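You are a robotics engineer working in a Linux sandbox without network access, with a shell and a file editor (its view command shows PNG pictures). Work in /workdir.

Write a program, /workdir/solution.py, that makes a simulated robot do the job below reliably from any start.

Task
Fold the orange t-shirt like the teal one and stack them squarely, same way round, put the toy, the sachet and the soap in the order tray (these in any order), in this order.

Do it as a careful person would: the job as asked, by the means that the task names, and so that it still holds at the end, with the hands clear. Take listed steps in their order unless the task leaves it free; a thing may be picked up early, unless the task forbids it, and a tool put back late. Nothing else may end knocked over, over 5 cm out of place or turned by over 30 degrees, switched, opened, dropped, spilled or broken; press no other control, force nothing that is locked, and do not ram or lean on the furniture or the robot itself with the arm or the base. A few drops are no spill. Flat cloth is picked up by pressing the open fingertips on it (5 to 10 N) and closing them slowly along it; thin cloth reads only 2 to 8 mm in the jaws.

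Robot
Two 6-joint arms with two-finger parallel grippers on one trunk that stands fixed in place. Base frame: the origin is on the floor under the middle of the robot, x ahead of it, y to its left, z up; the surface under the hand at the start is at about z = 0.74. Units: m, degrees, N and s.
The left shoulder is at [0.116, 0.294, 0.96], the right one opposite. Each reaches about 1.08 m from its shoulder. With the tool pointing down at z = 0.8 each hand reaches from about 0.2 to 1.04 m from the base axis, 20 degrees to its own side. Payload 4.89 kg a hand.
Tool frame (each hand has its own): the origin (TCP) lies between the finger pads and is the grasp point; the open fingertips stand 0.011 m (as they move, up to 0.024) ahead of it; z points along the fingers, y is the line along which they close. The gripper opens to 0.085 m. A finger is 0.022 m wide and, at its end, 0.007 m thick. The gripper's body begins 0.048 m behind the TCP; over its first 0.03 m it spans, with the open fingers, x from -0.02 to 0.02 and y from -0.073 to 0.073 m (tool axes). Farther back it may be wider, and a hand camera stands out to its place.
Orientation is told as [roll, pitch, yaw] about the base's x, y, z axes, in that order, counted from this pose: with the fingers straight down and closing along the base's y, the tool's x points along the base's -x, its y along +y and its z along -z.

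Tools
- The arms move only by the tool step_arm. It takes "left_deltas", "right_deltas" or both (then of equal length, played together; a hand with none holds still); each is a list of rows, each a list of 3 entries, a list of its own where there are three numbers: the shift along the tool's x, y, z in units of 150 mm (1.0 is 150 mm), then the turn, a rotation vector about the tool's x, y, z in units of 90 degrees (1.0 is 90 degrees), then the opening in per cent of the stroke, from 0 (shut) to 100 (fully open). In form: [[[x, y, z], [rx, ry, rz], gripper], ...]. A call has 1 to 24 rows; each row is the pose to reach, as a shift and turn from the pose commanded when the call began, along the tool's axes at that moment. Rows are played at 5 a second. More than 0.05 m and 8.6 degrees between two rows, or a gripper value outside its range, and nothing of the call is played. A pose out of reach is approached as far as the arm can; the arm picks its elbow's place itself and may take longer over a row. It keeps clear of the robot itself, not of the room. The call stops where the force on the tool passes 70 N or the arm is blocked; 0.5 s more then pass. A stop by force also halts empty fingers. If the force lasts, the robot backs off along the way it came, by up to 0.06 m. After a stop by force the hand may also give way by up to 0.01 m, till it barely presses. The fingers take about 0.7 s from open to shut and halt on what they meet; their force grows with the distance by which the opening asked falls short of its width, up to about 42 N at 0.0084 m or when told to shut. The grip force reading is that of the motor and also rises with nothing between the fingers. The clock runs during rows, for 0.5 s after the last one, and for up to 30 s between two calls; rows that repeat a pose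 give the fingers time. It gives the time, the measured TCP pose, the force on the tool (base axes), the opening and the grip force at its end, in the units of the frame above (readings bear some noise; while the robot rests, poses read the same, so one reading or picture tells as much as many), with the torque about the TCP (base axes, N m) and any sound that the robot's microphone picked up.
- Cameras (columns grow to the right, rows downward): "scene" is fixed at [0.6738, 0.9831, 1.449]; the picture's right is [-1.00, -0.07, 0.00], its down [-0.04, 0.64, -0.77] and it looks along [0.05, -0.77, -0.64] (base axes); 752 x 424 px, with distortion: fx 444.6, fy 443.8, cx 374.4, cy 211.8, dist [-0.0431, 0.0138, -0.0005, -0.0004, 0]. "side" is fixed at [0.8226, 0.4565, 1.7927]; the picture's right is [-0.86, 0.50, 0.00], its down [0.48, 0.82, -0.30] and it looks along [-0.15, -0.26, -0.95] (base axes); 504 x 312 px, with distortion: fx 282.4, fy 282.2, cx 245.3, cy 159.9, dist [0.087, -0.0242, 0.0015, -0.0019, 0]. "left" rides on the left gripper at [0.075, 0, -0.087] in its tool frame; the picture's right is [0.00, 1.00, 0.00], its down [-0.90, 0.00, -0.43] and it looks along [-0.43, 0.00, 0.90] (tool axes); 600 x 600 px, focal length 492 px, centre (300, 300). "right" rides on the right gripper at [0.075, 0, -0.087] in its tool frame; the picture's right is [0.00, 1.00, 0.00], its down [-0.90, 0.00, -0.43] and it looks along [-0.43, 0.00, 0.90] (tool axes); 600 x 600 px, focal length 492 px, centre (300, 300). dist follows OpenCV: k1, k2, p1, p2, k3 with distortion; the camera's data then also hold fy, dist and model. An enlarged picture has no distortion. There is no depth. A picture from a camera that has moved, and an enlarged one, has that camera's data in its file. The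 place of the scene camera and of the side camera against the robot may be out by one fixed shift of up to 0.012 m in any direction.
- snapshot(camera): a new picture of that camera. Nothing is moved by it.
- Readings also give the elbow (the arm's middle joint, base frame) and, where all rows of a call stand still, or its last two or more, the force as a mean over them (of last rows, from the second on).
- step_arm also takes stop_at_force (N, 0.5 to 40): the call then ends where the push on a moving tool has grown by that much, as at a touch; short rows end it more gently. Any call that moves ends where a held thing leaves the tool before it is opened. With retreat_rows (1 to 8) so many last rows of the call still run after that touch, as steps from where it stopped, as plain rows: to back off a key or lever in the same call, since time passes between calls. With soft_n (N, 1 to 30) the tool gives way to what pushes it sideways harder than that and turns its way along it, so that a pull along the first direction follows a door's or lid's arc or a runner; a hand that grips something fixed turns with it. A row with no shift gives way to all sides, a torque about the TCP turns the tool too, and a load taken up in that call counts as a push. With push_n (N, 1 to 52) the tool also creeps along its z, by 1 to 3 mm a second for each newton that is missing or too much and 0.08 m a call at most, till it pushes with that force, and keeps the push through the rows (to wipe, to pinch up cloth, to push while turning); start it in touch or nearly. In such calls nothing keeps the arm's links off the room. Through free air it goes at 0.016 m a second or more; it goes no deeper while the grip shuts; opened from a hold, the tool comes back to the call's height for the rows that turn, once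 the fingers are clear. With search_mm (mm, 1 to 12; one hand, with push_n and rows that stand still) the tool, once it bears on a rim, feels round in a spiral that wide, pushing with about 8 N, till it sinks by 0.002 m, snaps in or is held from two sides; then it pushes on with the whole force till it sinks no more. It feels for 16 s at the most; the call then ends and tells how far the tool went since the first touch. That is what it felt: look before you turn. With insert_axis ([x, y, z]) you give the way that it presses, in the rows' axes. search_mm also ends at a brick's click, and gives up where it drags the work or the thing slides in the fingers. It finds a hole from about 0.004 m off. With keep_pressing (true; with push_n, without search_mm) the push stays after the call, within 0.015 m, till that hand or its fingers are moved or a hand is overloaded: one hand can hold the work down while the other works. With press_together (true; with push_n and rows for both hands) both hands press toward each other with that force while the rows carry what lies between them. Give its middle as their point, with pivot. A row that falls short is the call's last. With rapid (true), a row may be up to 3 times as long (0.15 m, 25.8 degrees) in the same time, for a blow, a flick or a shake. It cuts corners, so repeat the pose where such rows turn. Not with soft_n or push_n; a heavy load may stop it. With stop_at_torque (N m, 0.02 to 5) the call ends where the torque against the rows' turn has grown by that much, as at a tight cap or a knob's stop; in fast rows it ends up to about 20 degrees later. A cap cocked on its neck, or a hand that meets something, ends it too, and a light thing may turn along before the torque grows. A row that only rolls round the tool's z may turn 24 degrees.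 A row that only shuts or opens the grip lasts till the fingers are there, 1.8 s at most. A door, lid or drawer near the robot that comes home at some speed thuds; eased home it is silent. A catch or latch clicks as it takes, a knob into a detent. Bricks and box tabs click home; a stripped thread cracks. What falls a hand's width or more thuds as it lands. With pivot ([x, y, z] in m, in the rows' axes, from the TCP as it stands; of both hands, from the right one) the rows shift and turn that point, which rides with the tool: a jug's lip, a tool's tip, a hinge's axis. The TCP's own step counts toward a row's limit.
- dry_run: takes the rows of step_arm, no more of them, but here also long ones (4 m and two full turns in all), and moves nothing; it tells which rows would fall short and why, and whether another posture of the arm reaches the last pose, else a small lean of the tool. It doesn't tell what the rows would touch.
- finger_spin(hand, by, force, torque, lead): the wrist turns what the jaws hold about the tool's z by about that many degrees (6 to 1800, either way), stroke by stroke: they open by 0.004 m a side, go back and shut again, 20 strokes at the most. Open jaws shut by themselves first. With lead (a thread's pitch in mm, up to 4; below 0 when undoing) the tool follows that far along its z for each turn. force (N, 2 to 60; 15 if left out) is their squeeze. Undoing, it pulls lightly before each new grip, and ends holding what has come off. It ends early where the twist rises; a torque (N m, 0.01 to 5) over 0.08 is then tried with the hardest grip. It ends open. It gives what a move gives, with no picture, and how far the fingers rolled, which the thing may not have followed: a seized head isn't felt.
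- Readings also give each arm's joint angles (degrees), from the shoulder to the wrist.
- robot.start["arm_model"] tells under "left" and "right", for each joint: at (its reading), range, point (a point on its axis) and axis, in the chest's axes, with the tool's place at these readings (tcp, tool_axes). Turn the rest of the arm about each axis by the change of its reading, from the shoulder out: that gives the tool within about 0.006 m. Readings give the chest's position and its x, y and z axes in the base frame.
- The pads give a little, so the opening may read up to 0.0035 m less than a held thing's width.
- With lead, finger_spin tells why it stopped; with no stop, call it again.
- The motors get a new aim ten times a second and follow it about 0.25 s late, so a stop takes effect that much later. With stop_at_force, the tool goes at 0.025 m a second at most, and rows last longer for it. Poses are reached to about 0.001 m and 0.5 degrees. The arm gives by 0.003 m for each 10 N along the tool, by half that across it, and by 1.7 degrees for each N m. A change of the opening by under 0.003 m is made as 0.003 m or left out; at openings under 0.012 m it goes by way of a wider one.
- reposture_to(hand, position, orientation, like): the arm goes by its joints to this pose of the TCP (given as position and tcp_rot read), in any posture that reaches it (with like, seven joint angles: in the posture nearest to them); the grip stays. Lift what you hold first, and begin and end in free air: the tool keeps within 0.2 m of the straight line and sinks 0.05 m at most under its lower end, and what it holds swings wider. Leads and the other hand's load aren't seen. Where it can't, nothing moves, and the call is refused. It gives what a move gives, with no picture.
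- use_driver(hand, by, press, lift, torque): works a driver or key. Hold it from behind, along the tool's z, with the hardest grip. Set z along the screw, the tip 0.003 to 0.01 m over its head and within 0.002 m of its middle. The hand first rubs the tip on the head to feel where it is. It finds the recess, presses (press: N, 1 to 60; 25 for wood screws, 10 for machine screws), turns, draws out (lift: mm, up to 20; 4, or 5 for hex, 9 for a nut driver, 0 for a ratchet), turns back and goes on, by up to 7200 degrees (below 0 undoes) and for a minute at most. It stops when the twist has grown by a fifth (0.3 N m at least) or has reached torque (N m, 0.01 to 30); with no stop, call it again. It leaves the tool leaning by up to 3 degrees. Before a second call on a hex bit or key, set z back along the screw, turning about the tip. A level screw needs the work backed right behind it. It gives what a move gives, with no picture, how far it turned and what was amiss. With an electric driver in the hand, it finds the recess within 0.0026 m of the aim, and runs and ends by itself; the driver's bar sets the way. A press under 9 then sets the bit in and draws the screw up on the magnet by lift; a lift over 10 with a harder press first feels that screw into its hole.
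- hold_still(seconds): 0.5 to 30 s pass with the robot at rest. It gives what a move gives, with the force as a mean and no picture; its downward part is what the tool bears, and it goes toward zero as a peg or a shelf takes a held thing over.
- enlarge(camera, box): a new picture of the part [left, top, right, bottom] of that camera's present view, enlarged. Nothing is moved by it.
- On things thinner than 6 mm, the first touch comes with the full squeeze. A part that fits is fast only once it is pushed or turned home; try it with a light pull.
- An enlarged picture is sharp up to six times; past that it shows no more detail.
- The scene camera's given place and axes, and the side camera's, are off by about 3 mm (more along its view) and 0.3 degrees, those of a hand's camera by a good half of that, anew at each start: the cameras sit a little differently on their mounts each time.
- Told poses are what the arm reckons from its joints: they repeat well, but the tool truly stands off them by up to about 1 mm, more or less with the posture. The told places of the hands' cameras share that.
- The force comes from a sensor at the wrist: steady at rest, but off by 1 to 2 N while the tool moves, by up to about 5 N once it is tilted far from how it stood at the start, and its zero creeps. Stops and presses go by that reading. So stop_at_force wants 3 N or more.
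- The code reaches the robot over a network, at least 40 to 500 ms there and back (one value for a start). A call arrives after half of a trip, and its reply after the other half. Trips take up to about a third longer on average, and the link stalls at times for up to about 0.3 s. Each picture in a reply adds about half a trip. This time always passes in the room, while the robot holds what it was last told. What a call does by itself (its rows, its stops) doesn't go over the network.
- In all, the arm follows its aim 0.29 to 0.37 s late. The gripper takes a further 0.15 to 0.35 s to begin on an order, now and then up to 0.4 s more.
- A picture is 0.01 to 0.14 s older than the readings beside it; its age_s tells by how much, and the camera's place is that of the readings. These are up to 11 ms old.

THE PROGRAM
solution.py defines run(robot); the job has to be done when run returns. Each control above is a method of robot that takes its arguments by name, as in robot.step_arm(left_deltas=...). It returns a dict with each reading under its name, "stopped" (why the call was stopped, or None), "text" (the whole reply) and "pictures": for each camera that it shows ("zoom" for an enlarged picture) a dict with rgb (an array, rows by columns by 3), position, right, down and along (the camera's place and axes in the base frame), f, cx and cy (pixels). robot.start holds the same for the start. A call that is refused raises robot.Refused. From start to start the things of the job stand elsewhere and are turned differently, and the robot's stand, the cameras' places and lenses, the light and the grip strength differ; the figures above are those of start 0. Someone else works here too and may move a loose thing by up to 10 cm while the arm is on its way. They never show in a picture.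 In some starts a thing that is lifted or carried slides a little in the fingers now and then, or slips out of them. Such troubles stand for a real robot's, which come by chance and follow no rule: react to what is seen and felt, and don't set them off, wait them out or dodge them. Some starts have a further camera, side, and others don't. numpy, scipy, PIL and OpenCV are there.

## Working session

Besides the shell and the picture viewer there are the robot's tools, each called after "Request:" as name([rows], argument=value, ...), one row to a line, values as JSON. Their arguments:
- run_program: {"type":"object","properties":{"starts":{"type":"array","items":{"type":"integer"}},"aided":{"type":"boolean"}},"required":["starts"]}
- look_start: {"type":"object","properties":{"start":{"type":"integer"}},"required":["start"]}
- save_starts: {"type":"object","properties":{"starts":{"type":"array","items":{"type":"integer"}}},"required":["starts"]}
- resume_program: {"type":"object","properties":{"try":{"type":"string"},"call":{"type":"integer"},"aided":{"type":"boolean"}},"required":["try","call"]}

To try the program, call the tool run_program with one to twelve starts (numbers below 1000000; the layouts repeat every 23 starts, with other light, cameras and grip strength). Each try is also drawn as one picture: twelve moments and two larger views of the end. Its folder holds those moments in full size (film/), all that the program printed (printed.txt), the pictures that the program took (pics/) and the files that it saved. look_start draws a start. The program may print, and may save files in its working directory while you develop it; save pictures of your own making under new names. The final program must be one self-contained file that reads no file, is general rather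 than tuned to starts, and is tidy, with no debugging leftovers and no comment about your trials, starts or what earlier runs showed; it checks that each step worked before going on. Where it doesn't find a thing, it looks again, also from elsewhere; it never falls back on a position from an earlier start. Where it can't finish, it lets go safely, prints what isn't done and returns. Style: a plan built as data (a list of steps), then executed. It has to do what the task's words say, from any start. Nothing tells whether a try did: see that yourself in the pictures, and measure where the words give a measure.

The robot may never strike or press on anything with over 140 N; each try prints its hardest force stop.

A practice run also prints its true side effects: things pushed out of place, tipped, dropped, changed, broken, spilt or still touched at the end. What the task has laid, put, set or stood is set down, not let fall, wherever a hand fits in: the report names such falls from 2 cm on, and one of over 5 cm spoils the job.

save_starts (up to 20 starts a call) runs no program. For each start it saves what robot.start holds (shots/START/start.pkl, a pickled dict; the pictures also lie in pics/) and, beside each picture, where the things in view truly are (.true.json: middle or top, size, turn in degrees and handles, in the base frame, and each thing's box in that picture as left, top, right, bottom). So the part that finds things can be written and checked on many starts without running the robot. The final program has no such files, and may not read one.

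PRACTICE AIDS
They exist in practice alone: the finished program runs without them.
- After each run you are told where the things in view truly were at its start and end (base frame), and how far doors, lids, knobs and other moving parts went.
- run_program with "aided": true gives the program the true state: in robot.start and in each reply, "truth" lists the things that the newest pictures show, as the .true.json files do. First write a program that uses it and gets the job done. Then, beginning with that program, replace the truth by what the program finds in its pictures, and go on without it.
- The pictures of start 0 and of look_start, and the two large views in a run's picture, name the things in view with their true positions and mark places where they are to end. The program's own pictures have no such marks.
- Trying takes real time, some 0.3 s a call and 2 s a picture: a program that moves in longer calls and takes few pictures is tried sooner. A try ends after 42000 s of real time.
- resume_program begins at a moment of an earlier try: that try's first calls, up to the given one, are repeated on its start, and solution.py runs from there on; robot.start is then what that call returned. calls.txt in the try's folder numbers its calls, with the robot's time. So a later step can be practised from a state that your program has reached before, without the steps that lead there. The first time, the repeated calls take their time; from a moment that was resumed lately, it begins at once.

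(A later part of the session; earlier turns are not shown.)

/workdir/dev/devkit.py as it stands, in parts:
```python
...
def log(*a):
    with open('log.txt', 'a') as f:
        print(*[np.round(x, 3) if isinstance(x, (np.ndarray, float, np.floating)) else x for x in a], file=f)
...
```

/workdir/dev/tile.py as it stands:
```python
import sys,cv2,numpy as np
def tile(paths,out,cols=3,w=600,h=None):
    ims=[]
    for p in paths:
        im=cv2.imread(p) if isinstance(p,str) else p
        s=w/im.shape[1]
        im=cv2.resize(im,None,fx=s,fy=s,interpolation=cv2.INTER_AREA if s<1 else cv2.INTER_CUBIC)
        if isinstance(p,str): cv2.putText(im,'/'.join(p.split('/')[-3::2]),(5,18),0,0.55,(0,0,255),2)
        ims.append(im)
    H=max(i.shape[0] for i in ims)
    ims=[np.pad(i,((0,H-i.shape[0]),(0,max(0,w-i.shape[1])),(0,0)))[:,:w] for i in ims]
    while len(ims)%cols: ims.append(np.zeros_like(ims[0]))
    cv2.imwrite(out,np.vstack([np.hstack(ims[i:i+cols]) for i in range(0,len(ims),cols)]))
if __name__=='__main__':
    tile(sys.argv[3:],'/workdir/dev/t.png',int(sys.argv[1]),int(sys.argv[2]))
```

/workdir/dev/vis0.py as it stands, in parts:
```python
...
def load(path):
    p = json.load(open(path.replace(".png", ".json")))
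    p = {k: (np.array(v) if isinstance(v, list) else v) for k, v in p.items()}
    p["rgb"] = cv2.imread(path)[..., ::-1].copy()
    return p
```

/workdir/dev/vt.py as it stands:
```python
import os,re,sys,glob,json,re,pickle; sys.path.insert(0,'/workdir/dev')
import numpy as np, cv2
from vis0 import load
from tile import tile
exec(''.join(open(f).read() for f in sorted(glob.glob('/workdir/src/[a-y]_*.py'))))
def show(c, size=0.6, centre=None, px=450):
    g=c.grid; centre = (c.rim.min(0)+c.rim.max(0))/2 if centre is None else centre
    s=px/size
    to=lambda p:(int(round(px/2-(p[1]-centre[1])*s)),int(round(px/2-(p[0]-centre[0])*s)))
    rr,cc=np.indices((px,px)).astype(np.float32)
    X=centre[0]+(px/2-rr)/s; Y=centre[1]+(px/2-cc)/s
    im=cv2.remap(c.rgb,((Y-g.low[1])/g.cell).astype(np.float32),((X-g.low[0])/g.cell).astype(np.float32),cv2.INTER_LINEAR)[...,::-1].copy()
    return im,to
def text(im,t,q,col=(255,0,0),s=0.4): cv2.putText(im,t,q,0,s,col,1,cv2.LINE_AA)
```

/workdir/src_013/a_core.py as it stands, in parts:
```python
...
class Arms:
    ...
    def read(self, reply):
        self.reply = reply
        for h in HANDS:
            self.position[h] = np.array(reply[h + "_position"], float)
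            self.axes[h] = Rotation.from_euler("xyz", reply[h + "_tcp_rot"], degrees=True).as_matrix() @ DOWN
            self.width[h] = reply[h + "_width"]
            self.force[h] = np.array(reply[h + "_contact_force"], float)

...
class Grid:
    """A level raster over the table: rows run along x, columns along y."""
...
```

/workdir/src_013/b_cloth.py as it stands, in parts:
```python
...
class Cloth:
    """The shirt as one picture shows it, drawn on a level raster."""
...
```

View /workdir/dev/t.png

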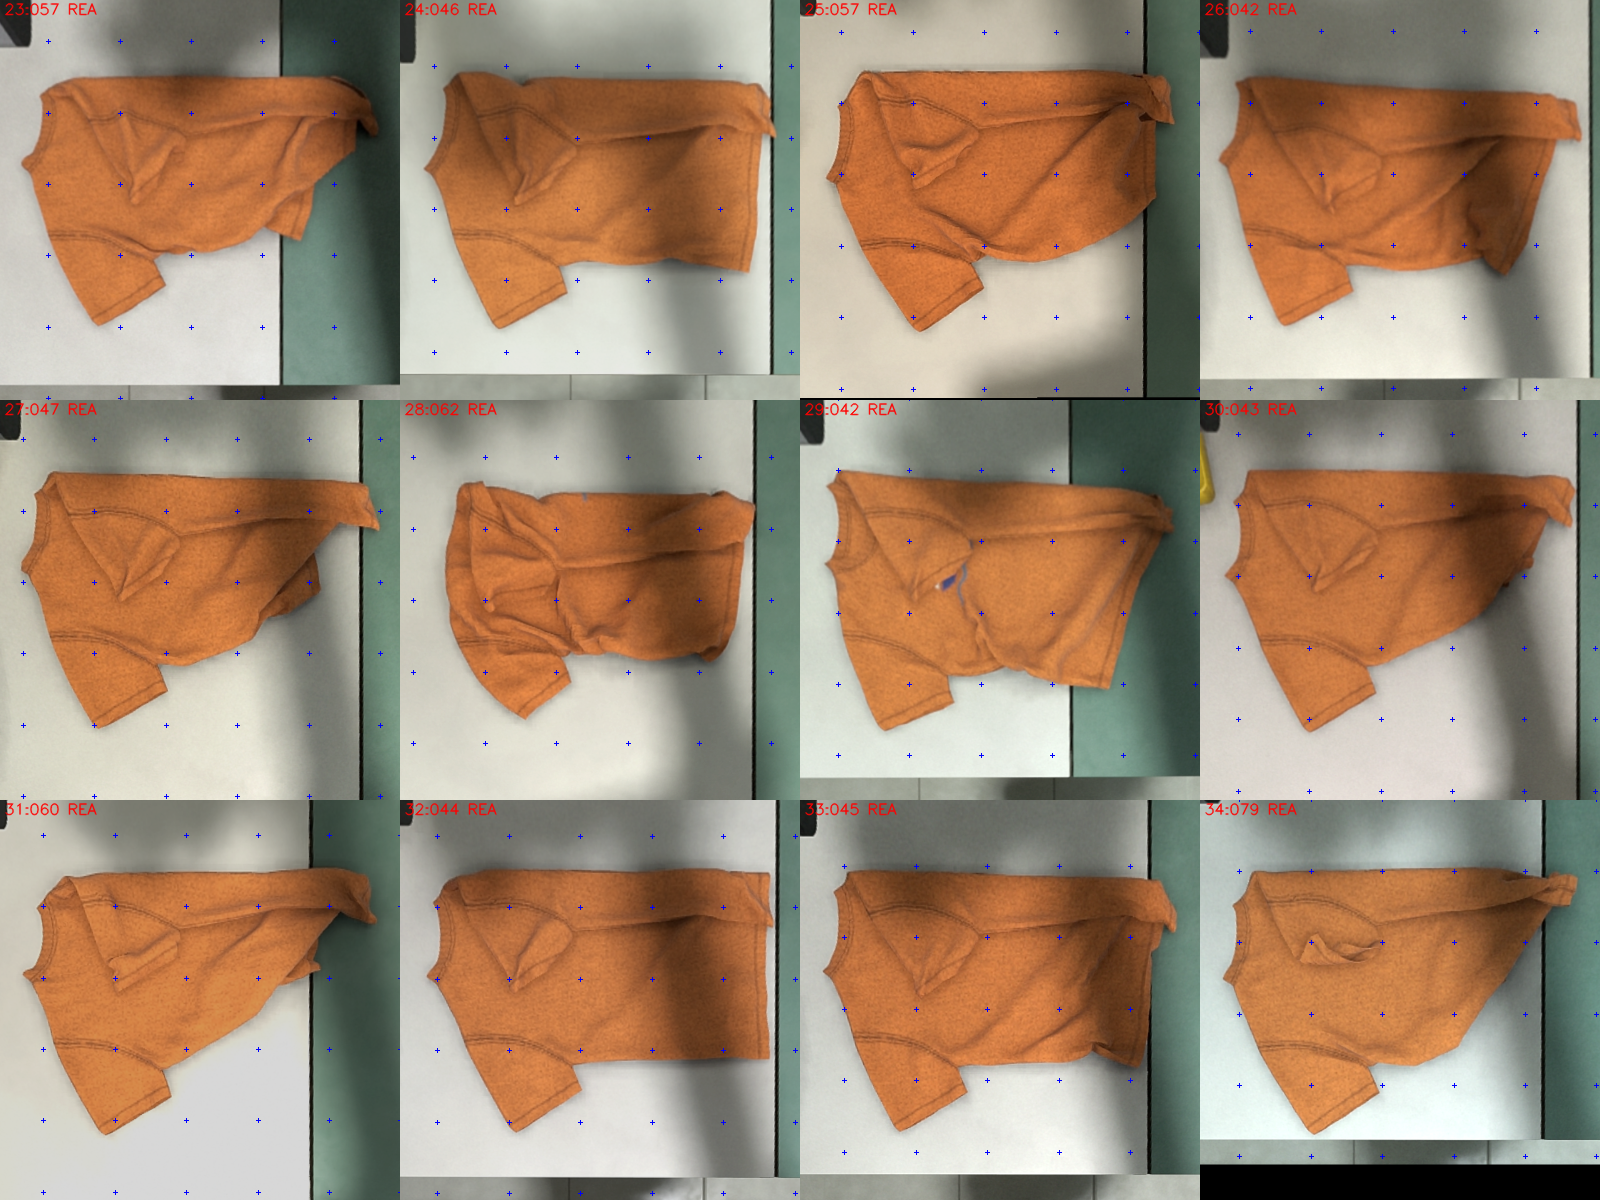

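```bash
cd /workdir; for s in 24 28 30 32 33; do echo "== $s $(head -1 runs/013_start$s/log.txt)"; grep -E "^(NEAR|SQUARE|STACKED|TROUBLE)" runs/013_start$s/log.txt | sed 's/  */ /g' | cut -c1-200; done; cat > dev/stk.py <<'EOF'
# stk.py RUN cols px starts... : ready, strip, packet and stacked views
exec(open('/workdir/dev/vt.py').read())
run=sys.argv[1]; cols=int(sys.argv[2]); px=int(sys.argv[3]); ims=[]
G=Grid((0.1,-0.7),(1.2,0.8),0.001)
for s in sys.argv[4:]:
    d=f'/workdir/runs/{run}_start{s}'; L=open(d+'/log.txt').read().split('\n')
    cnt={'left':0,'right':0,'scene':0}; want={}
    for l in L:
        m=re.match(r'\[\d+\] snapshot (\w+)',l)
        if m: cnt[m.group(1)]+=1
        if l.startswith('STEP 2'): want[0]=('right',cnt['right'],0.745,0.56)
        if l.startswith('STEP 3'): want[1]=('right',cnt['right'],0.748,0.56)
        if l.startswith('STEP 4'): want[2]=('right',cnt['right'],0.755,0.34)
        if l.startswith('STACKED'): want[3]=('left',cnt['left'],0.795,0.34)
    for k in range(4):
        if k not in want: ims.append(np.zeros((px,px,3),np.uint8)); continue
        cam,n,z,size=want[k]; f=sorted(glob.glob(d+f'/pics/*_{cam}.png'))[n]
        c=Cloth(load(f),G,z); im,to=show(c,size,px=px); im=np.clip(im*(215/np.percentile(im[...,2],85)),0,255).astype(np.uint8); text(im,f'{s}:{f.split("/")[-1][:3]}',(4,14),(0,0,255),0.5)
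        for x in np.arange(0.2,1.3,0.1):
            for y in np.arange(-0.8,0.8,0.1): cv2.drawMarker(im,to((x,y)),(255,0,0),cv2.MARKER_CROSS,4,1)
        ims.append(im)
tile(ims,'/workdir/dev/t.png',cols,px)
EOF
python3 dev/stk.py 013 4 380 24 28 30 32 33
```

```text
== 24 VARIANT 12.0 0.03
NEAR fold -0.205 shift 0.146
SQUARE length 0.476 widths [0.21 0.191] all 0.211 stray 0.002 0.009 fill 0.857 at [ 0.734 -0.144] 86.372 collar [ 0.237 0.057 0.238 -0.054]
SQUARE length 0.238 widths [0.209 0.207] all 0.212 stray 0.003 0.004 fill 0.85 at [ 0.738 -0.008] 89.466 collar [ 0.119 0.056 0.094 -0.087]
STACKED run -0.131 0.115 reach -0.107 0.113 size [0.245 0.22 ] fill 0.877 teal 0.001 print 75.98 542.6
== 28 VARIANT 12.0 0.02
NEAR fold -0.205 shift 0.122
SQUARE length 0.491 widths [0.19 0.186] all 0.194 stray 0.005 0.003 fill 0.909 at [ 0.591 -0.145] 95.147 collar [ 0.229 0.052 0.245 -0.058]
SQUARE length 0.241 widths [0.206 0.194] all 0.207 stray 0.003 0.003 fill 0.884 at [ 0.576 -0.014] 94.379 collar [ 0.103 0.054 0.12 -0.053]
STACKED run -0.127 0.124 reach -0.116 0.103 size [0.251 0.219] fill 0.865 teal 0.0 print 76.96 542.6
== 30 VARIANT 24.0 0.03
NEAR fold -0.205 shift 0.137
SQUARE length 0.49 widths [0.205 0.185] all 0.206 stray 0.005 0.003 fill 0.883 at [ 0.609 -0.12 ] 88.617 collar [ 0.227 0.052 0.245 -0.043]
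TROUBLE the hands were stopped (stopped in row 2 (right hand): the force on the tool passed its limit at 88 N (the readings are from after the stop); the commanded pose is now the measured one)
SQUARE length 0.489 widths [0.204 0.184] all 0.206 stray 0.004 0.006 fill 0.868 at [ 0.611 -0.129] 88.14 collar [ 0.229 0.053 0.245 -0.044]
SQUARE length 0.494 widths [0.206 0.187] all 0.207 stray 0.003 0.006 fill 0.868 at [ 0.612 -0.128] 88.145 collar [ 0.231 0.053 0.247 -0.045]
SQUARE length 0.245 widths [0.208 0.209] all 0.21 stray 0.002 0.004 fill 0.907 at [0.611 0.007] 90.826 collar [ 0.107 0.098 0.122 -0.036]
STACKED run -0.127 0.13 reach -0.115 0.121 size [0.257 0.236] fill 0.829 teal 0.0 print 78.42 426.1
== 32 VARIANT 12.0 0.012
NEAR fold -0.205 shift 0.143
SQUARE length 0.483 widths [0.204 0.198] all 0.207 stray 0.004 0.003 fill 0.917 at [ 0.61 -0.133] 88.544 collar [ 0.237 0.051 0.241 -0.053]
TROUBLE the hands were stopped (stopped in row 2 (right hand): the force on the tool passed its limit at 102 N (the readings are from after the stop); the commanded pose is now the measured one)
SQUARE length 0.479 widths [0.204 0.195] all 0.206 stray 0.004 0.004 fill 0.914 at [ 0.61 -0.135] 88.372 collar [ 0.234 0.051 0.239 -0.05 ]
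SQUARE length 0.483 widths [0.208 0.197] all 0.209 stray 0.005 0.004 fill 0.911 at [ 0.611 -0.135] 88.341 collar [ 0.237 0.049 0.241 -0.053]
SQUARE length 0.236 widths [0.209 0.213] all 0.213 stray 0.001 0.002 fill 0.936 at [ 0.617 -0.009] 92.841 collar [ 0.115 0.036 0.118 -0.094]
STACKED run -0.132 0.117 reach -0.111 0.117 size [0.249 0.228] fill 0.892 teal 0.0 print 80.84 542.6
== 33 VARIANT 18.0 0.03
NEAR fold -0.205 shift 0.145
SQUARE length 0.493 widths [0.203 0.207] all 0.207 stray 0.002 0.004 fill 0.9 at [ 0.643 -0.118] 87.691 collar [ 0.237 0.068 0.246 -0.04 ]
SQUARE length 0.246 widths [0.211 0.205] all 0.212 stray 0.002 0.003 fill 0.877 at [0.646 0.015] 86.313 collar [ 0.123 0.042 0.113 -0.042]
STACKED run -0.13 0.122 reach -0.11 0.124 size [0.252 0.235] fill 0.875 teal 0.0 print 74.31 542.6
```

View /workdir/dev/t.png

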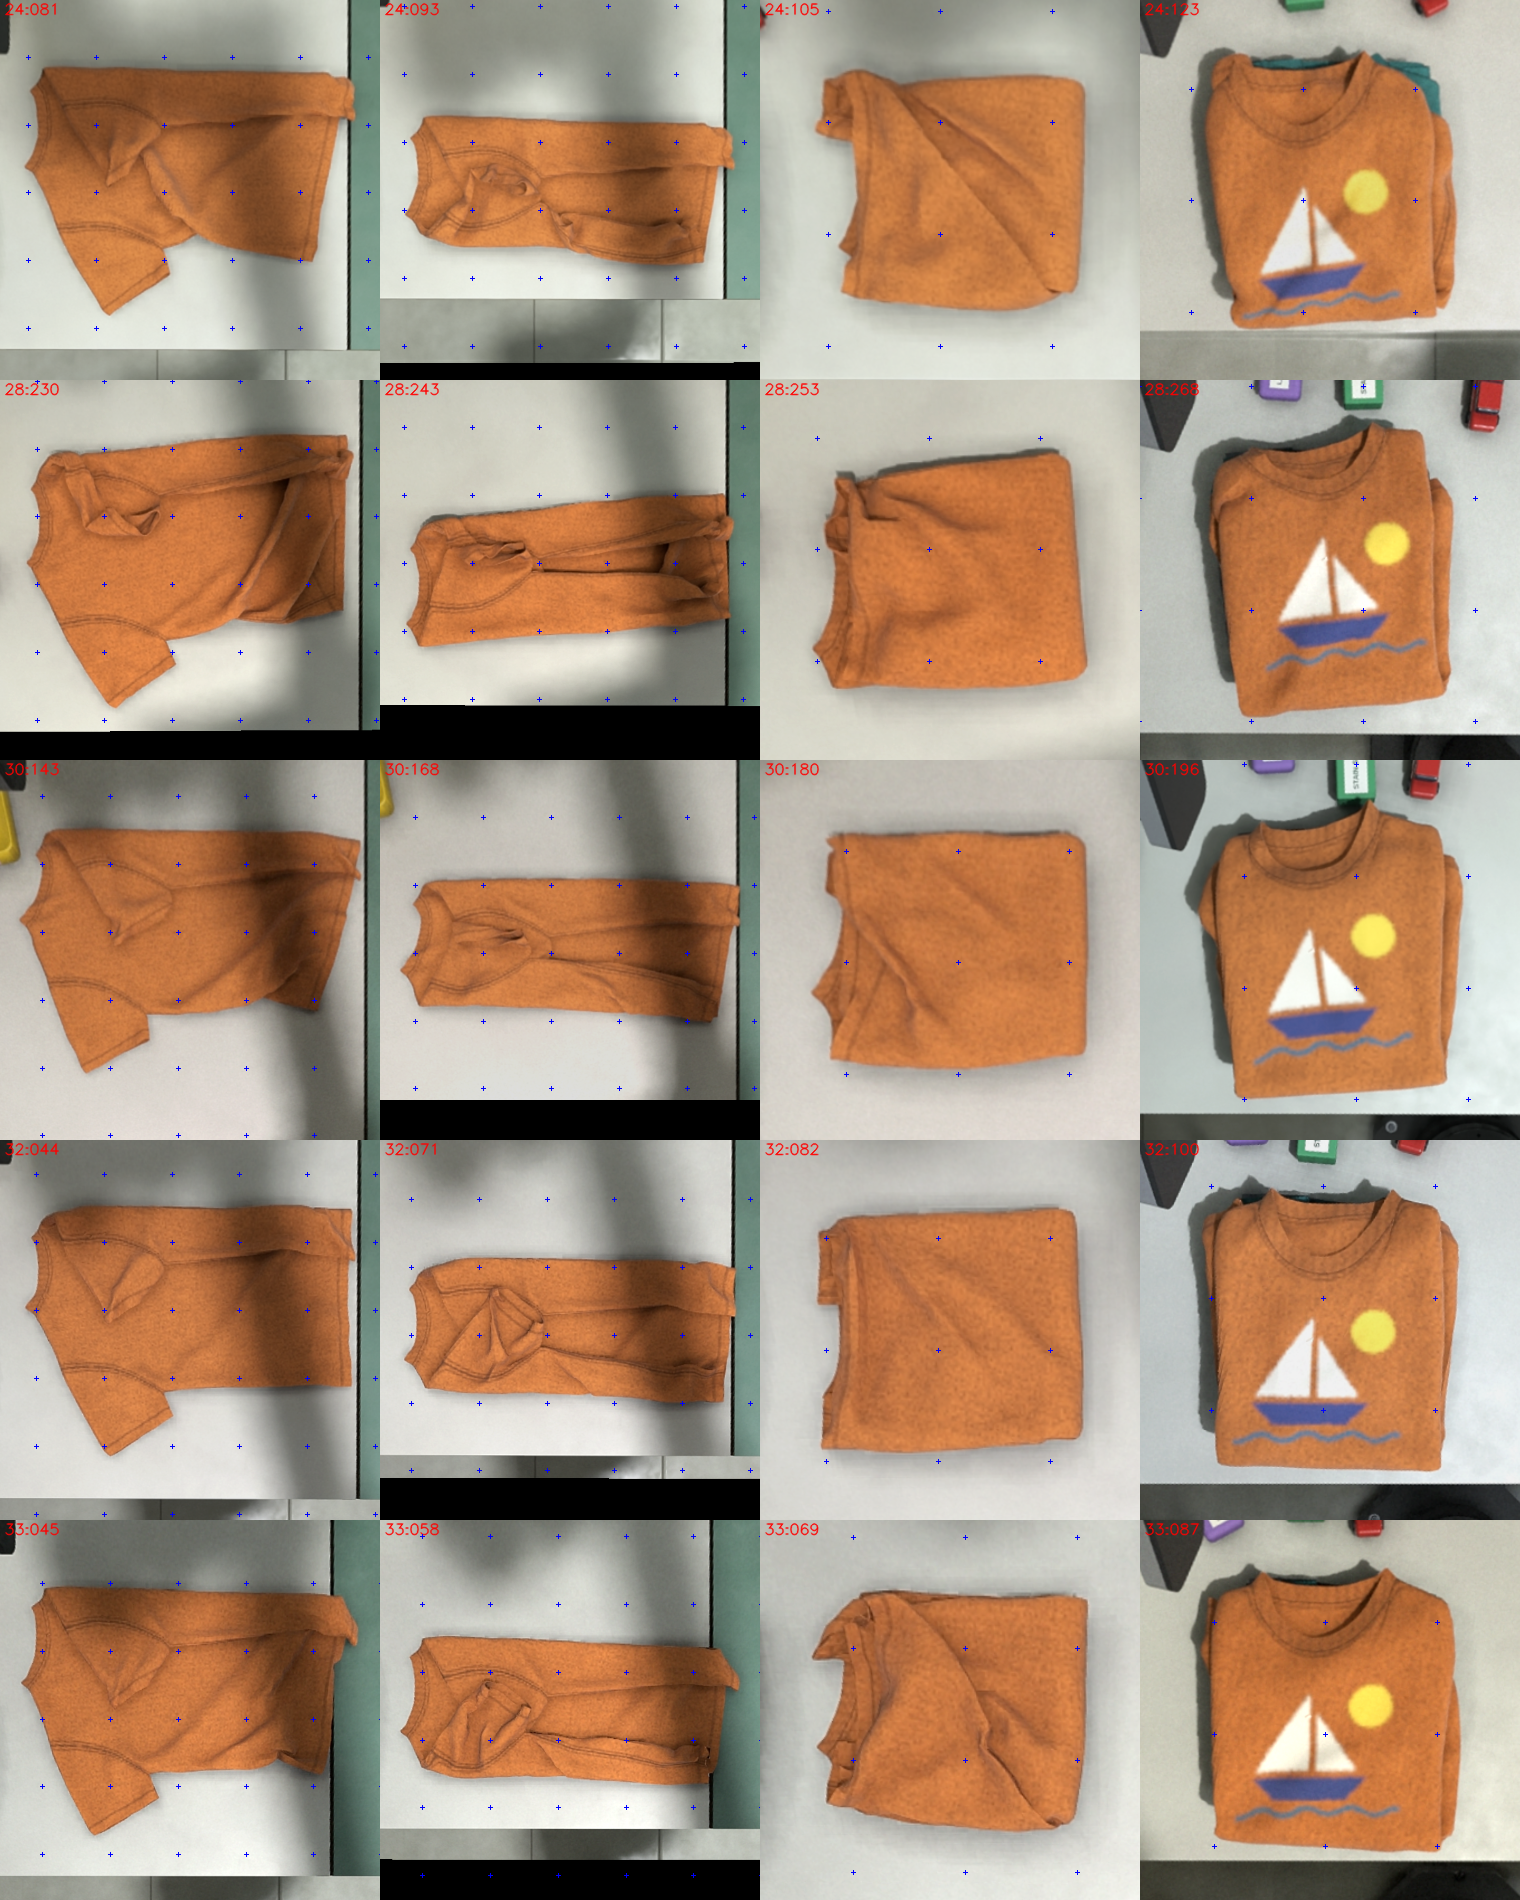

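```bash
cd /workdir; for s in 30 32 33; do echo "== $s"; awk '/^STEP 3/{n++} n>=1{print} /^STEP 4/{exit}' runs/013_start$s/log.txt | grep -v -E "TRUTH|snapshot|LOOK|SQUARE" | cut -c1-250 | head -22; done; echo; grep -B6 -A3 "^TROUBLE" runs/013_start27/log.txt runs/013_start23/log.txt runs/013_start31/log.txt -h | grep -v TRUTH| cut -c1-230
```

```text
== 30
STEP 3 fold it in half
[123] 8r t=346.9 real=7 l [0.52,-0.343,0.855] [22,-29,-7] F[-1.1,0.4,0.0] w0.0368 g0.2 | r [0.677,-0.366,0.853] [20,0,-2] F[0.2,-0.3,0.0] w0.0372 g0.1  
pinch left [ 0.529 -0.35 ] yaw -1.383 lean [30.474 19.27 ]
pinch right [ 0.678 -0.365] yaw -1.383 lean [ 0.483 19.994]
[126] 10r t=352.7 real=127 l [0.517,-0.334,0.767] [22,-29,-7] F[-1.1,-0.8,2.8] w0.0024 g31.9 | r [0.678,-0.371,0.766] [16,0,-1] F[-4.7,-64.8,-2.1] w0.0108 g34.9  
[127] 19r t=354.2 real=72 l [0.518,-0.331,0.77] [22,-28,-7] F[0.1,-1.1,0.6] w0.0024 g32.1 | r [0.679,-0.369,0.768] [16,0,-1] F[0.6,-1.0,2.0] w0.0048 g2.9 STOP stopped in row 2 (right hand): the force on the tool passed its limit at 88 N (the reading 
TROUBLE the hands were stopped (stopped in row 2 (right hand): the force on the tool passed its limit at 88 N (the readings are from after the stop); the commanded pose is now the measured one)
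[128] 1r t=356.8 real=99 l [0.517,-0.332,0.772] [21,-29,-7] F[-1.0,0.2,3.4] w0.0323 g0.1 | r [0.678,-0.369,0.768] [16,0,-2] F[0.3,-0.1,0.0] w0.0323 g0.1  ['stops so far: 1,the hardest at 88 N']
[129] 2r t=358.3 real=41 l [0.492,-0.347,0.81] [21,-29,-7] F[-0.4,0.8,-0.7] w0.0323 g0.1 | r [0.677,-0.383,0.815] [16,0,-2] F[0.7,-0.2,-0.4] w0.0323 g0.0  ['stops so far: 1,the hardest at 88 N']
[130] 8r t=362.1 real=7 l [0.522,0.298,1.092] [0,0,0] F[-0.3,-0.3,-0.5] w0.0853 g0.0 | r [0.529,-0.158,1.33] [0,0,0] F[-0.5,0.2,-0.4] w0.0853 g0.0  ['stops so far: 1,the hardest at 88 N']
[132] 1r t=365.5 real=3 l [0.519,0.301,1.09] [0,0,0] F[0.7,0.4,-0.8] w0.0853 g0.1 | r [0.531,-0.16,1.33] [0,0,0] F[-0.7,-0.3,0.3] w0.0853 g0.2  ['stops so far: 1,the hardest at 88 N']
STEP 3 fold it in half
[134] 8r t=369.6 real=5 l [0.517,-0.345,0.855] [22,-30,-7] F[-1.0,0.6,0.3] w0.0377 g0.1 | r [0.676,-0.372,0.854] [20,0,-2] F[1.0,0.9,0.5] w0.0372 g0.2  ['stops so far: 1,the hardest at 88 N']
pinch left [ 0.525 -0.351] yaw -1.855 lean [30.632 19.018]
pinch right [ 0.674 -0.378] yaw -1.855 lean [ 0.647 19.99 ]
[137] 10r t=374.4 real=48 l [0.515,-0.334,0.768] [22,-29,-8] F[-1.3,-0.3,2.4] w0.0024 g38.0 | r [0.676,-0.363,0.767] [20,0,-2] F[-0.2,-0.4,3.3] w0.0036 g9.7  ['stops so far: 1,the hardest at 88 N']
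[138] 2r t=381.2 real=272 r [0.676,-0.363,0.767] [20,0,-2] F[0.1,0.4,3.1] w0.0052 g4.7  ['stops so far: 1,the hardest at 88 N']
[139] 2r t=383.7 real=101 r [0.676,-0.362,0.767] [20,0,-2] F[-0.2,1.2,4.2] w0.0028 g38.0  ['stops so far: 1,the hardest at 88 N']
[140] 19r t=388.8 real=213 l [0.538,0.097,0.784] [2,-5,-2] F[-0.2,-0.3,-0.5] w0.0024 g37.2 | r [0.694,0.089,0.783] [6,8,-1] F[0.1,-0.4,0.5] w0.0028 g37.5  ['stops so far: 1,the hardest at 88 N']
[141] 1r t=390.8 real=69 l [0.538,0.097,0.784] [2,-4,-2] F[-0.5,-0.2,-0.2] w0.0372 g0.0 | r [0.693,0.088,0.783] [6,8,-1] F[0.5,0.1,0.2] w0.0377 g0.1  ['stops so far: 1,the hardest at 88 N']
[142] 4r t=392.7 real=60 l [0.536,0.108,0.873] [2,-5,-2] F[0.2,0.0,-0.8] w0.0372 g0.0 | r [0.698,0.096,0.871] [6,8,-1] F[0.6,-0.2,0.1] w0.0377 g0.0  ['stops so far: 1,the hardest at 88 N']
[143] 6r t=395.2 real=15 l [0.52,0.299,1.09] [0,0,0] F[-0.2,0.0,-0.4] w0.0853 g0.1 | r [0.53,-0.159,1.329] [0,0,0] F[-0.9,0.4,-0.3] w0.0853 g0.1  ['stops so far: 1,the hardest at 88 N']
== 32
STEP 3 fold it in half
[43] 8r t=113.5 real=8 l [0.519,-0.361,0.856] [21,-24,-16] F[0.3,-0.1,-0.3] w0.0368 g0.1 | r [0.674,-0.363,0.853] [20,0,-1] F[-0.6,0.0,-0.1] w0.0371 g0.0  
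pinch left [ 0.529 -0.367] yaw -11.456 lean [28.414 14.339]
pinch right [ 0.677 -0.366] yaw -1.456 lean [ 0.508 19.994]
[46] 11r t=118.5 real=123 l [0.518,-0.349,0.768] [21,-25,-16] F[-0.4,-1.7,2.9] w0.0032 g12.8 | r [0.677,-0.372,0.766] [16,0,-1] F[-6.5,-62.0,0.4] w0.0096 g39.0  
[47] 18r t=119.8 real=60 l [0.52,-0.345,0.771] [21,-23,-16] F[1.1,-0.1,-0.2] w0.0032 g12.3 | r [0.677,-0.368,0.767] [15,0,-1] F[-0.8,1.8,9.0] w0.0032 g9.8 STOP stopped in row 2 (right hand): the force on the tool passed its limit at 102 N (the readin
TROUBLE the hands were stopped (stopped in row 2 (right hand): the force on the tool passed its limit at 102 N (the readings are from after the stop); the commanded pose is now the measured one)
[48] 1r t=121.6 real=66 l [0.518,-0.346,0.771] [21,-23,-16] F[0.2,0.5,1.6] w0.032 g0.0 | r [0.677,-0.37,0.768] [16,0,-1] F[-0.8,0.0,2.9] w0.0323 g0.0  ['stops so far: 1,the hardest at 102 N']
[49] 2r t=123.8 real=47 l [0.495,-0.358,0.814] [21,-23,-16] F[0.2,0.0,-0.6] w0.032 g0.1 | r [0.677,-0.382,0.815] [16,0,-1] F[0.2,-0.1,0.4] w0.0323 g0.1  ['stops so far: 1,the hardest at 102 N']
[50] 8r t=127.5 real=6 l [0.52,0.3,1.089] [0,0,0] F[-0.9,0.5,-0.1] w0.0851 g0.0 | r [0.528,-0.16,1.329] [0,0,0] F[-0.3,0.6,0.4] w0.0851 g0.0  ['stops so far: 1,the hardest at 102 N']
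[52] 1r t=130.4 real=4 l [0.519,0.3,1.089] [0,0,0] F[-1.3,0.0,-0.2] w0.0851 g0.0 | r [0.53,-0.159,1.33] [0,0,0] F[0.4,0.1,-0.1] w0.0851 g0.0  ['stops so far: 1,the hardest at 102 N']
STEP 3 fold it in half
[54] 8r t=134.1 real=5 l [0.515,-0.356,0.858] [21,-24,-16] F[-0.6,-0.6,-0.2] w0.0376 g0.0 | r [0.677,-0.373,0.853] [20,0,-2] F[-0.3,0.5,-0.5] w0.0371 g0.1  ['stops so far: 1,the hardest at 102 N']
pinch left [ 0.527 -0.365] yaw -11.659 lean [28.465 14.237]
pinch right [ 0.678 -0.378] yaw -1.659 lean [ 0.579 19.992]
[57] 11r t=139.1 real=82 l [0.517,-0.346,0.768] [21,-25,-16] F[0.1,-0.8,2.2] w0.0029 g43.0 | r [0.68,-0.362,0.768] [20,0,-2] F[0.2,-1.5,5.1] w0.0032 g42.4  ['stops so far: 1,the hardest at 102 N']
[58] 18r t=143.8 real=197 l [0.537,0.09,0.784] [1,-5,-12] F[-0.8,-0.2,-0.2] w0.0029 g43.0 | r [0.695,0.082,0.782] [9,5,-2] F[-0.4,-0.1,0.9] w0.0032 g41.5  ['stops so far: 1,the hardest at 102 N']
[59] 1r t=145.6 real=127 l [0.537,0.09,0.784] [1,-5,-12] F[-0.7,-0.2,-0.4] w0.0376 g0.1 | r [0.695,0.082,0.782] [9,5,-2] F[-0.4,0.8,0.0] w0.0371 g0.1  ['stops so far: 1,the hardest at 102 N']
[60] 4r t=147.4 real=98 l [0.535,0.101,0.872] [1,-5,-12] F[-0.6,0.4,-0.7] w0.0376 g0.0 | r [0.698,0.087,0.87] [9,5,-2] F[0.5,0.7,-0.6] w0.0371 g0.1  ['stops so far: 1,the hardest at 102 N']
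[61] 6r t=149.7 real=13 l [0.52,0.301,1.09] [0,0,0] F[-0.8,0.3,-0.8] w0.0851 g0.1 | r [0.53,-0.159,1.331] [0,0,0] F[-0.4,0.3,0.8] w0.0848 g0.1  ['stops so far: 1,the hardest at 102 N']
STEP 4 stack it on the teal shirt
== 33
STEP 3 fold it in half
[44] 8r t=114.3 real=5 l [0.551,-0.33,0.856] [22,-29,-8] F[0.5,1.9,-0.4] w0.0377 g0.0 | r [0.705,-0.36,0.854] [20,0,-2] F[-1.0,-0.5,-1.6] w0.0374 g0.1  
pinch left [ 0.56  -0.337] yaw -2.309 lean [30.781 18.775]
pinch right [ 0.707 -0.363] yaw -2.309 lean [ 0.806 19.984]
[47] 10r t=118.7 real=75 l [0.549,-0.319,0.768] [22,-30,-8] F[0.8,1.2,1.8] w0.0022 g30.5 | r [0.708,-0.346,0.769] [20,0,-2] F[0.0,-0.9,4.5] w0.003 g33.9  
[48] 19r t=123.7 real=221 l [0.575,0.109,0.784] [2,-4,-2] F[-0.1,-0.2,0.8] w0.0022 g30.0 | r [0.728,0.101,0.782] [6,8,-2] F[-0.1,-0.4,0.3] w0.0022 g33.7  
[49] 1r t=125.7 real=89 l [0.575,0.109,0.784] [2,-4,-2] F[0.0,0.3,0.4] w0.0377 g0.2 | r [0.727,0.101,0.781] [6,8,-2] F[0.2,0.1,0.0] w0.0377 g0.1  
[50] 4r t=127.6 real=59 l [0.572,0.12,0.872] [2,-4,-2] F[0.7,1.1,-0.1] w0.0377 g0.1 | r [0.733,0.108,0.87] [6,8,-2] F[0.0,-0.3,-0.7] w0.0377 g0.1  
[51] 6r t=129.9 real=13 l [0.558,0.299,1.09] [0,0,0] F[-0.2,0.6,0.1] w0.0851 g0.1 | r [0.569,-0.16,1.328] [0,0,0] F[0.3,-0.1,-0.5] w0.0851 g0.0  
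STEP 4 stack it on the teal shirt

pinch right [ 0.909 -0.401] yaw -40.946 lean [ 3.777 -3.277]
[178] 5r t=470.8 real=185 l [0.488,-0.318,0.767] [0,5,-5] F[0.4,0.4,2.0] w0.0039 g5.6 | r [0.897,-0.39,0.77] [0,-5,-41] F[0.5,-1.1,9.0] w0.0048 g37.0  
[179] 2r t=477.4 real=234 l [0.488,-0.318,0.767] [0,5,-5] F[0.6,0.2,2.6] w0.0045 g3.9  
[180] 2r t=483.9 real=186 l [0.488,-0.317,0.766] [0,5,-5] F[0.3,0.2,1.8] w0.0036 g12.7  
[181] 18r t=486.2 real=53 l [0.487,-0.316,0.827] [-4,3,-16] F[0.6,-0.3,-0.6] w0.0036 g13.0 | r [0.897,-0.391,0.84] [0,0,-49] F[-0.3,0.1,-0.4] w0.0048 g37.9  ['left hand out of reach,approached as far as the arm can: row 2 (row 2: 
TROUBLE the hands were stopped (the arm fell short)
[182] 1r t=488.0 real=32 l [0.487,-0.316,0.827] [-4,3,-16] F[0.3,0.0,-0.9] w0.0327 g0.1 | r [0.897,-0.39,0.84] [0,0,-49] F[0.3,-0.1,-0.5] w0.0327 g0.0  
[183] 2r t=489.1 real=2 l [0.488,-0.316,0.839] [-4,3,-16] F[-0.1,0.2,-1.0] w0.0327 g0.1 | r [0.897,-0.391,0.865] [0,0,-49] F[0.5,-0.6,-0.5] w0.0327 g0.0  ['left hand out of reach,approached as far as the arm can: row 1 (row 1: the
STEP 1 lay the orange shirt on its front and fold its far side in
--
[214] 1r t=564.8 real=88 r [0.833,0.072,0.768] [0,-5,48] F[-0.2,0.1,0.9] w0.0336 g0.1  
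[215] 2r t=566.2 real=71 r [0.832,0.07,0.848] [0,-5,48] F[0.4,-0.5,-0.4] w0.0336 g0.1  
[216] snapshot right t=None real=18
pinch right [0.833 0.094] yaw 48.254 lean [3.329 3.731]
[217] 4r t=570.2 real=157 r [0.82,0.079,0.768] [0,-5,48] F[0.9,-1.5,6.6] w0.0 g30.3  
TROUBLE the fingers did not catch the cloth
[218] 1r t=572.9 real=89 l [0.522,-0.004,0.767] [0,0,-13] F[0.1,0.1,0.1] w0.0321 g0.0 | r [0.819,0.079,0.769] [0,-5,48] F[-0.2,0.3,0.2] w0.0321 g0.0  
[219] 2r t=574.2 real=29 l [0.523,-0.003,0.814] [0,0,-13] F[-0.1,0.1,-0.3] w0.0321 g0.0 | r [0.816,0.076,0.814] [0,-5,48] F[-0.2,-0.2,-0.6] w0.0321 g0.0  
STEP 1 lay the orange shirt on its front and fold its far side in
--
pinch right [0.803 0.11 ] yaw 76.398 lean [0. 0.]
[241] 4r t=638.3 real=134 l [0.5,0.009,0.766] [0,0,-11] F[0.6,0.3,3.7] w0.0033 g26.2 | r [0.8,0.095,0.767] [0,0,76] F[0.7,-0.1,3.9] w0.0036 g8.8  
[242] 2r t=644.6 real=282 r [0.8,0.095,0.767] [0,0,76] F[0.3,-0.5,3.8] w0.0036 g7.7  
[243] 2r t=651.5 real=223 r [0.8,0.095,0.768] [0,0,76] F[0.2,-0.5,0.7] w0.0039 g3.6  
[244] 21r t=656.7 real=125 l [0.359,0.016,1.213] [0,0,-90] F[0.7,0.4,-1.0] w0.0033 g27.2 | r [0.36,-0.28,1.208] [0,0,-90] F[-0.5,0.0,-0.1] w0.0036 g2.6  
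[245] 4r t=659.5 real=58 l [0.36,0.053,1.213] [0,0,-90] F[0.5,0.6,-0.6] w0.0033 g27.0 | r [0.36,-0.316,1.21] [0,0,-90] F[0.1,-0.3,0.1] w0.0 g22.1 STOP stopped in row 2 (left hand): the force on the tool changed by as much as was a
TROUBLE the shirt slipped out of a hand
[246] 6r t=661.6 real=38 r [0.529,-0.601,1.1] [0,0,0] F[-0.1,-0.6,0.5] w0.0852 g0.1  
[247] 18r t=666.2 real=86 l [0.856,-0.125,0.786] [9,-12,-98] F[0.0,0.7,-0.3] w0.0033 g26.6  
[248] 1r t=668.0 real=40 l [0.856,-0.125,0.786] [9,-12,-98] F[0.5,0.2,-0.3] w0.0324 g0.1 | r [0.529,-0.601,1.1] [0,0,0] F[-0.2,-0.5,0.1] w0.0852 g0.0  
--
[301] 1r t=699.4 real=8 l [0.752,0.282,0.769] [0,0,23] F[0.3,0.6,1.1] w0.044 g0.2  
[302] 1r t=700.7 real=8 l [0.752,0.282,0.769] [0,0,23] F[0.3,0.7,1.4] w0.028 g0.1  
[303] 1r t=702.2 real=8 l [0.752,0.282,0.769] [0,0,23] F[0.1,0.7,1.3] w0.024 g0.1  
[304] 1r t=703.7 real=5 l [0.752,0.282,0.769] [0,0,23] F[0.2,0.7,1.2] w0.0213 g0.2  
[305] 1r t=705.1 real=3 l [0.752,0.282,0.769] [0,0,23] F[0.0,0.7,1.3] w0.0173 g0.0  
[306] 1r t=706.6 real=4 l [0.752,0.282,0.769] [0,0,23] F[0.1,0.6,1.4] w0.014 g0.1  
TROUBLE the toy did not come up
[307] 1r t=707.9 real=3 l [0.752,0.282,0.769] [0,0,23] F[-0.1,0.6,1.3] w0.032 g0.1 | r [0.52,-0.3,1.09] [0,0,0] F[0.9,0.8,-0.7] w0.0848 g0.1  
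[308] 2r t=709.0 real=3 l [0.752,0.282,0.818] [0,0,23] F[0.1,0.9,0.5] w0.032 g0.1 | r [0.52,-0.299,1.14] [0,0,0] F[0.9,0.2,-1.9] w0.0848 g0.1  
[309] 3r t=710.6 real=3 l [0.888,0.389,0.93] [0,10,-2] F[-0.2,1.8,0.4] w0.0853 g0.1  
```

```bash
cd /workdir; python3 dev/rd.py 013 READY 5 330 None 24 28 29 25
```

```text
(no output)
```

View /workdir/dev/t.png

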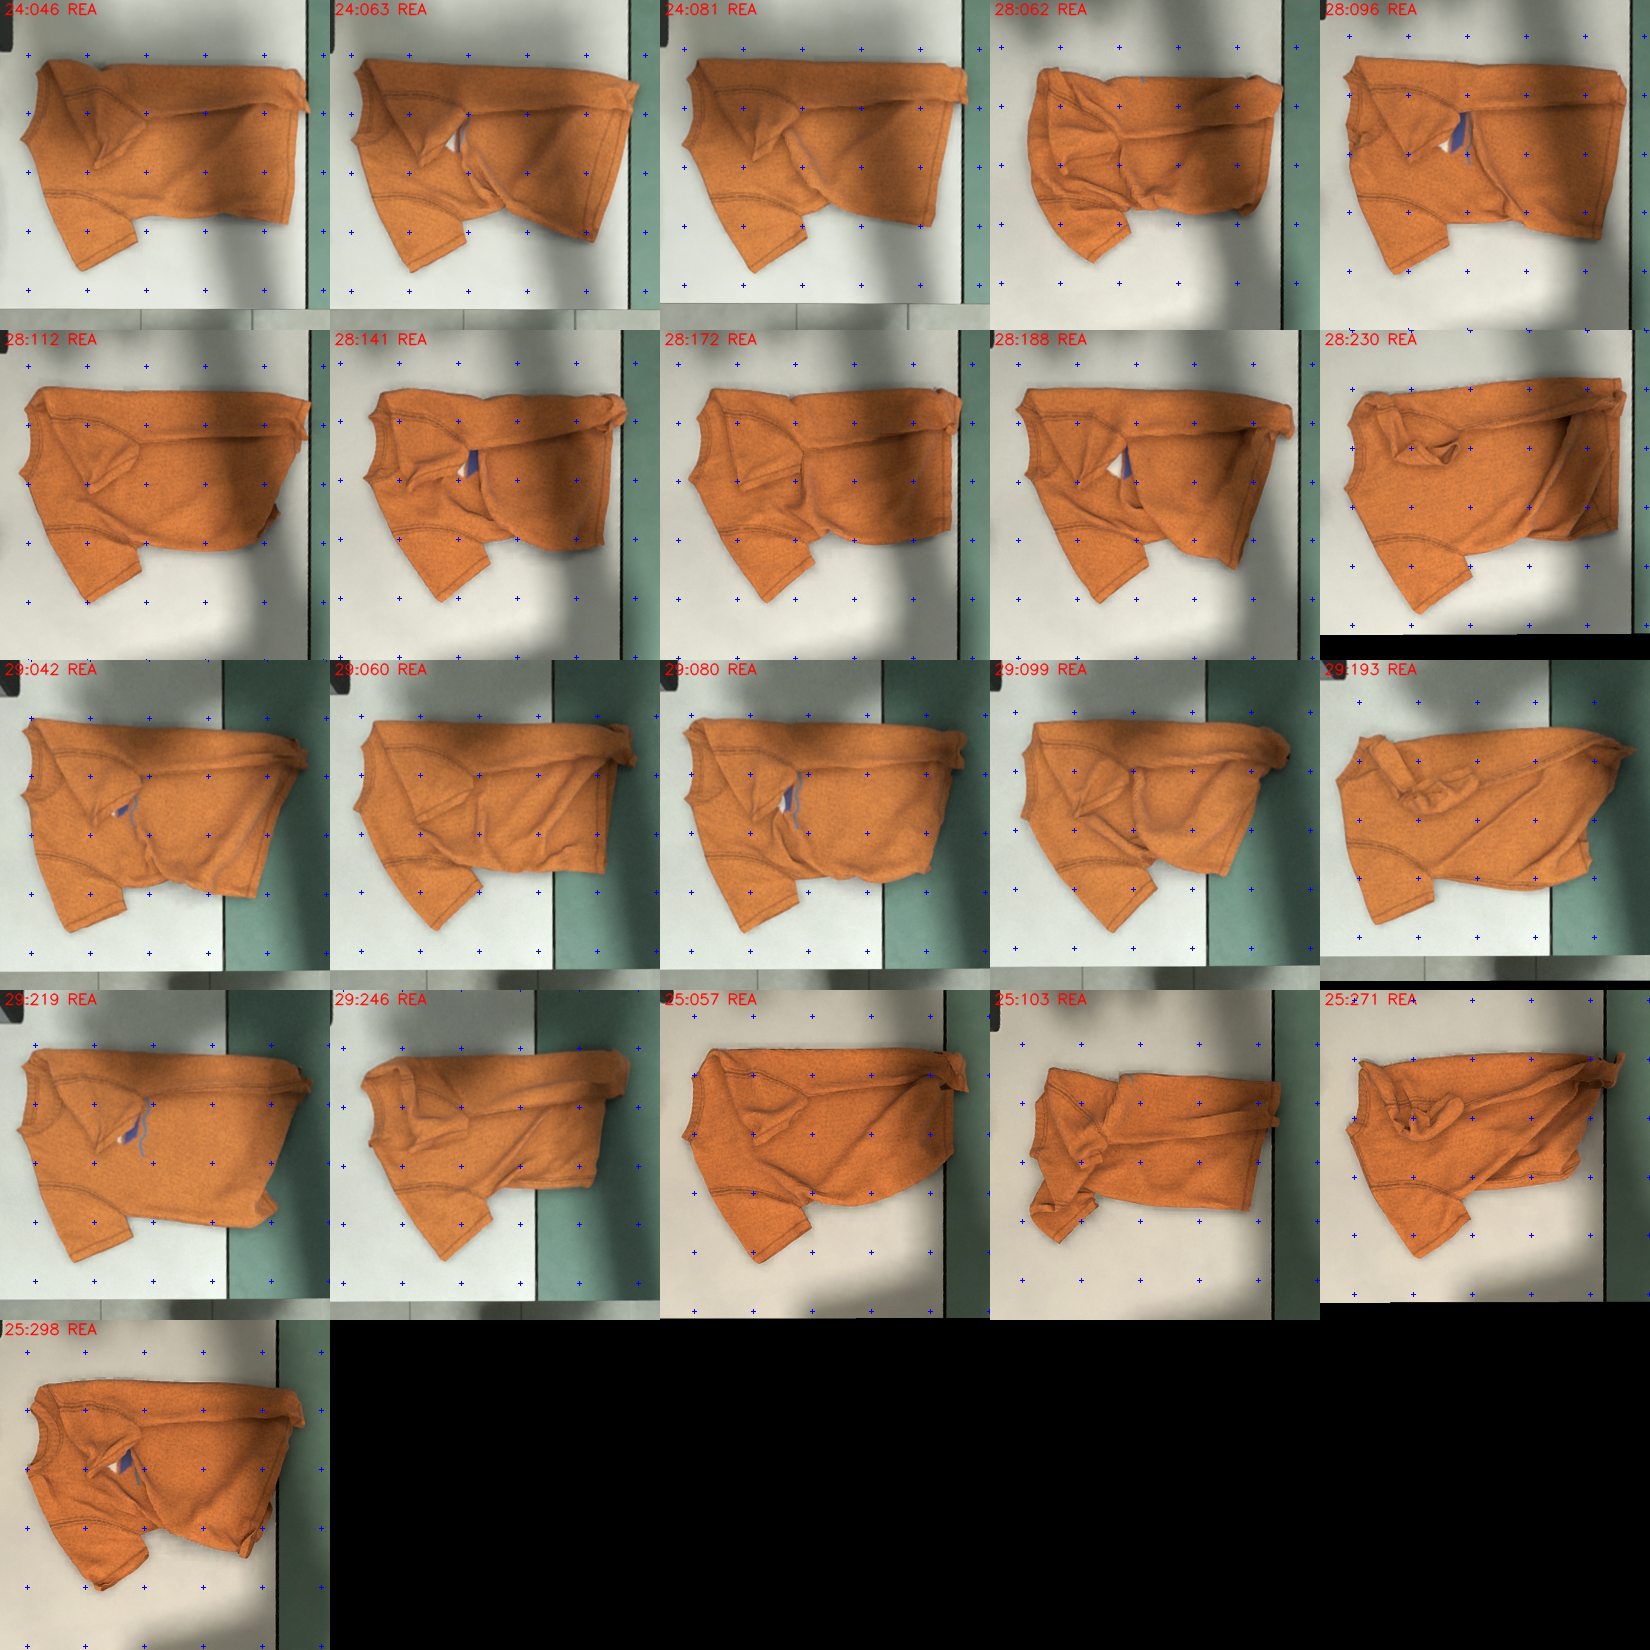

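```bash
cd /workdir; grep -h -E "^(STEP|READY|DRAPED|FAR)" runs/012_start5/log.txt | head -8; cat > dev/rd12.py <<'EOF'
exec(open('/workdir/dev/vt.py').read())
ims=[];G=Grid((0.1,-0.8),(1.3,0.8),0.001); px=330
for s in range(12):
    d=f'/workdir/runs/012_start{s}'; L=open(d+'/log.txt').read().split('\n'); cnt=0; arm=False; k=0
    for l in L:
        if re.match(r'\[\d+\] snapshot right',l): cnt+=1
        if l.startswith('HOLD'): arm=l.split()[1].startswith('drape')
        if l.startswith('LOOK') and arm and k<3:
            arm=False;k+=1; f=sorted(glob.glob(d+'/pics/*_right.png'))[cnt]
            c=Cloth(load(f),G,0.746); im,to=show(c,0.56,px=px); im=np.clip(im*(215/np.percentile(im[...,2],85)),0,255).astype(np.uint8); text(im,f'{s}:{f.split("/")[-1][:3]}',(4,14),(0,0,255),0.5); ims.append(im)
tile(ims,'/workdir/dev/t.png',5,px)
EOF
python3 dev/rd12.py; grep -n -A22 "^def drape" src_012/e_open.py
```

```text
STEP open_shirt
READY stray 0.002 neck None cuff [ 0.358 -0.358] hem [ 0.003 -0.262] moved [-0.015  0.021] turn 5.237
READY stray 0.003 neck [ 0.422 -0.065] cuff [ 0.359 -0.355] hem [-0.007 -0.259] moved [-0.     0.028] turn 7.258
READY stray 0.003 neck [ 0.438 -0.064] cuff [ 0.365 -0.354] hem [ 0.011 -0.266] moved [-0.003  0.015] turn 3.113
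READY stray 0.004 neck [ 0.424 -0.073] cuff [ 0.355 -0.363] hem [ 0.015 -0.269] moved [-0.001  0.018] turn 5.259
167:def drape(job, hold, turns):
168-    """Lays the shirt out by one side, collar to the left, and brings that side back over it, which makes the first fold."""
169-    frame = Frame(vec(0.0, 0.0), across(way(LAY_HEADING)), way(LAY_HEADING))
170-    corners = np.array([frame.place(LENGTH, -0.16), frame.place(0, -FOLD_HALF - HEM_HALF), frame.place(CUFF_RUN, -FOLD_HALF - CUFF_HALF)])
171-    frame.origin = vec(job.near - corners[:, 0].min(), job.left - corners[:, 1].max())
172-    run = {"left": CUFF_RUN - 0.002, "right": 0.008}
173-    flap = {"left": CUFF_HALF - FOLD_HALF - 0.014, "right": HEM_HALF - FOLD_HALF - 0.011}
174-    further = {"left": 0.02, "right": -0.008}
175-
176-    def dragged(height, left_to_drag):
177-        reach = flap["left"] - lag(height) - left_to_drag
178-        return {h: at(frame.place(run[h], reach), TABLE + height + flap[h] - flap["left"]) for h in HANDS}
179-
180-    def folded(part, height):
181-        return {h: at(frame.place(run[h], -part * (flap[h] + further[h])), TABLE + 0.013 + height * flap[h]) for h in HANDS}
182-
183-    hold.swing_to(dragged(0.53, 0.16), turns, swing=14)
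184-    hold.carry(dragged(0.40, 0.14), dragged(0.27, 0.07), dragged(0.14, 0.0))
185-    hold.carry(folded(0.0, 0.8), folded(0.55, 0.52), folded(0.9, 0.18), folded(1.0, 0.0), step=0.035)
186-    hold.let_go()
187-    job.released = [tips[:2] for tips in folded(1.0, 0.0).values()]
188-    job.frame = frame
189-
```

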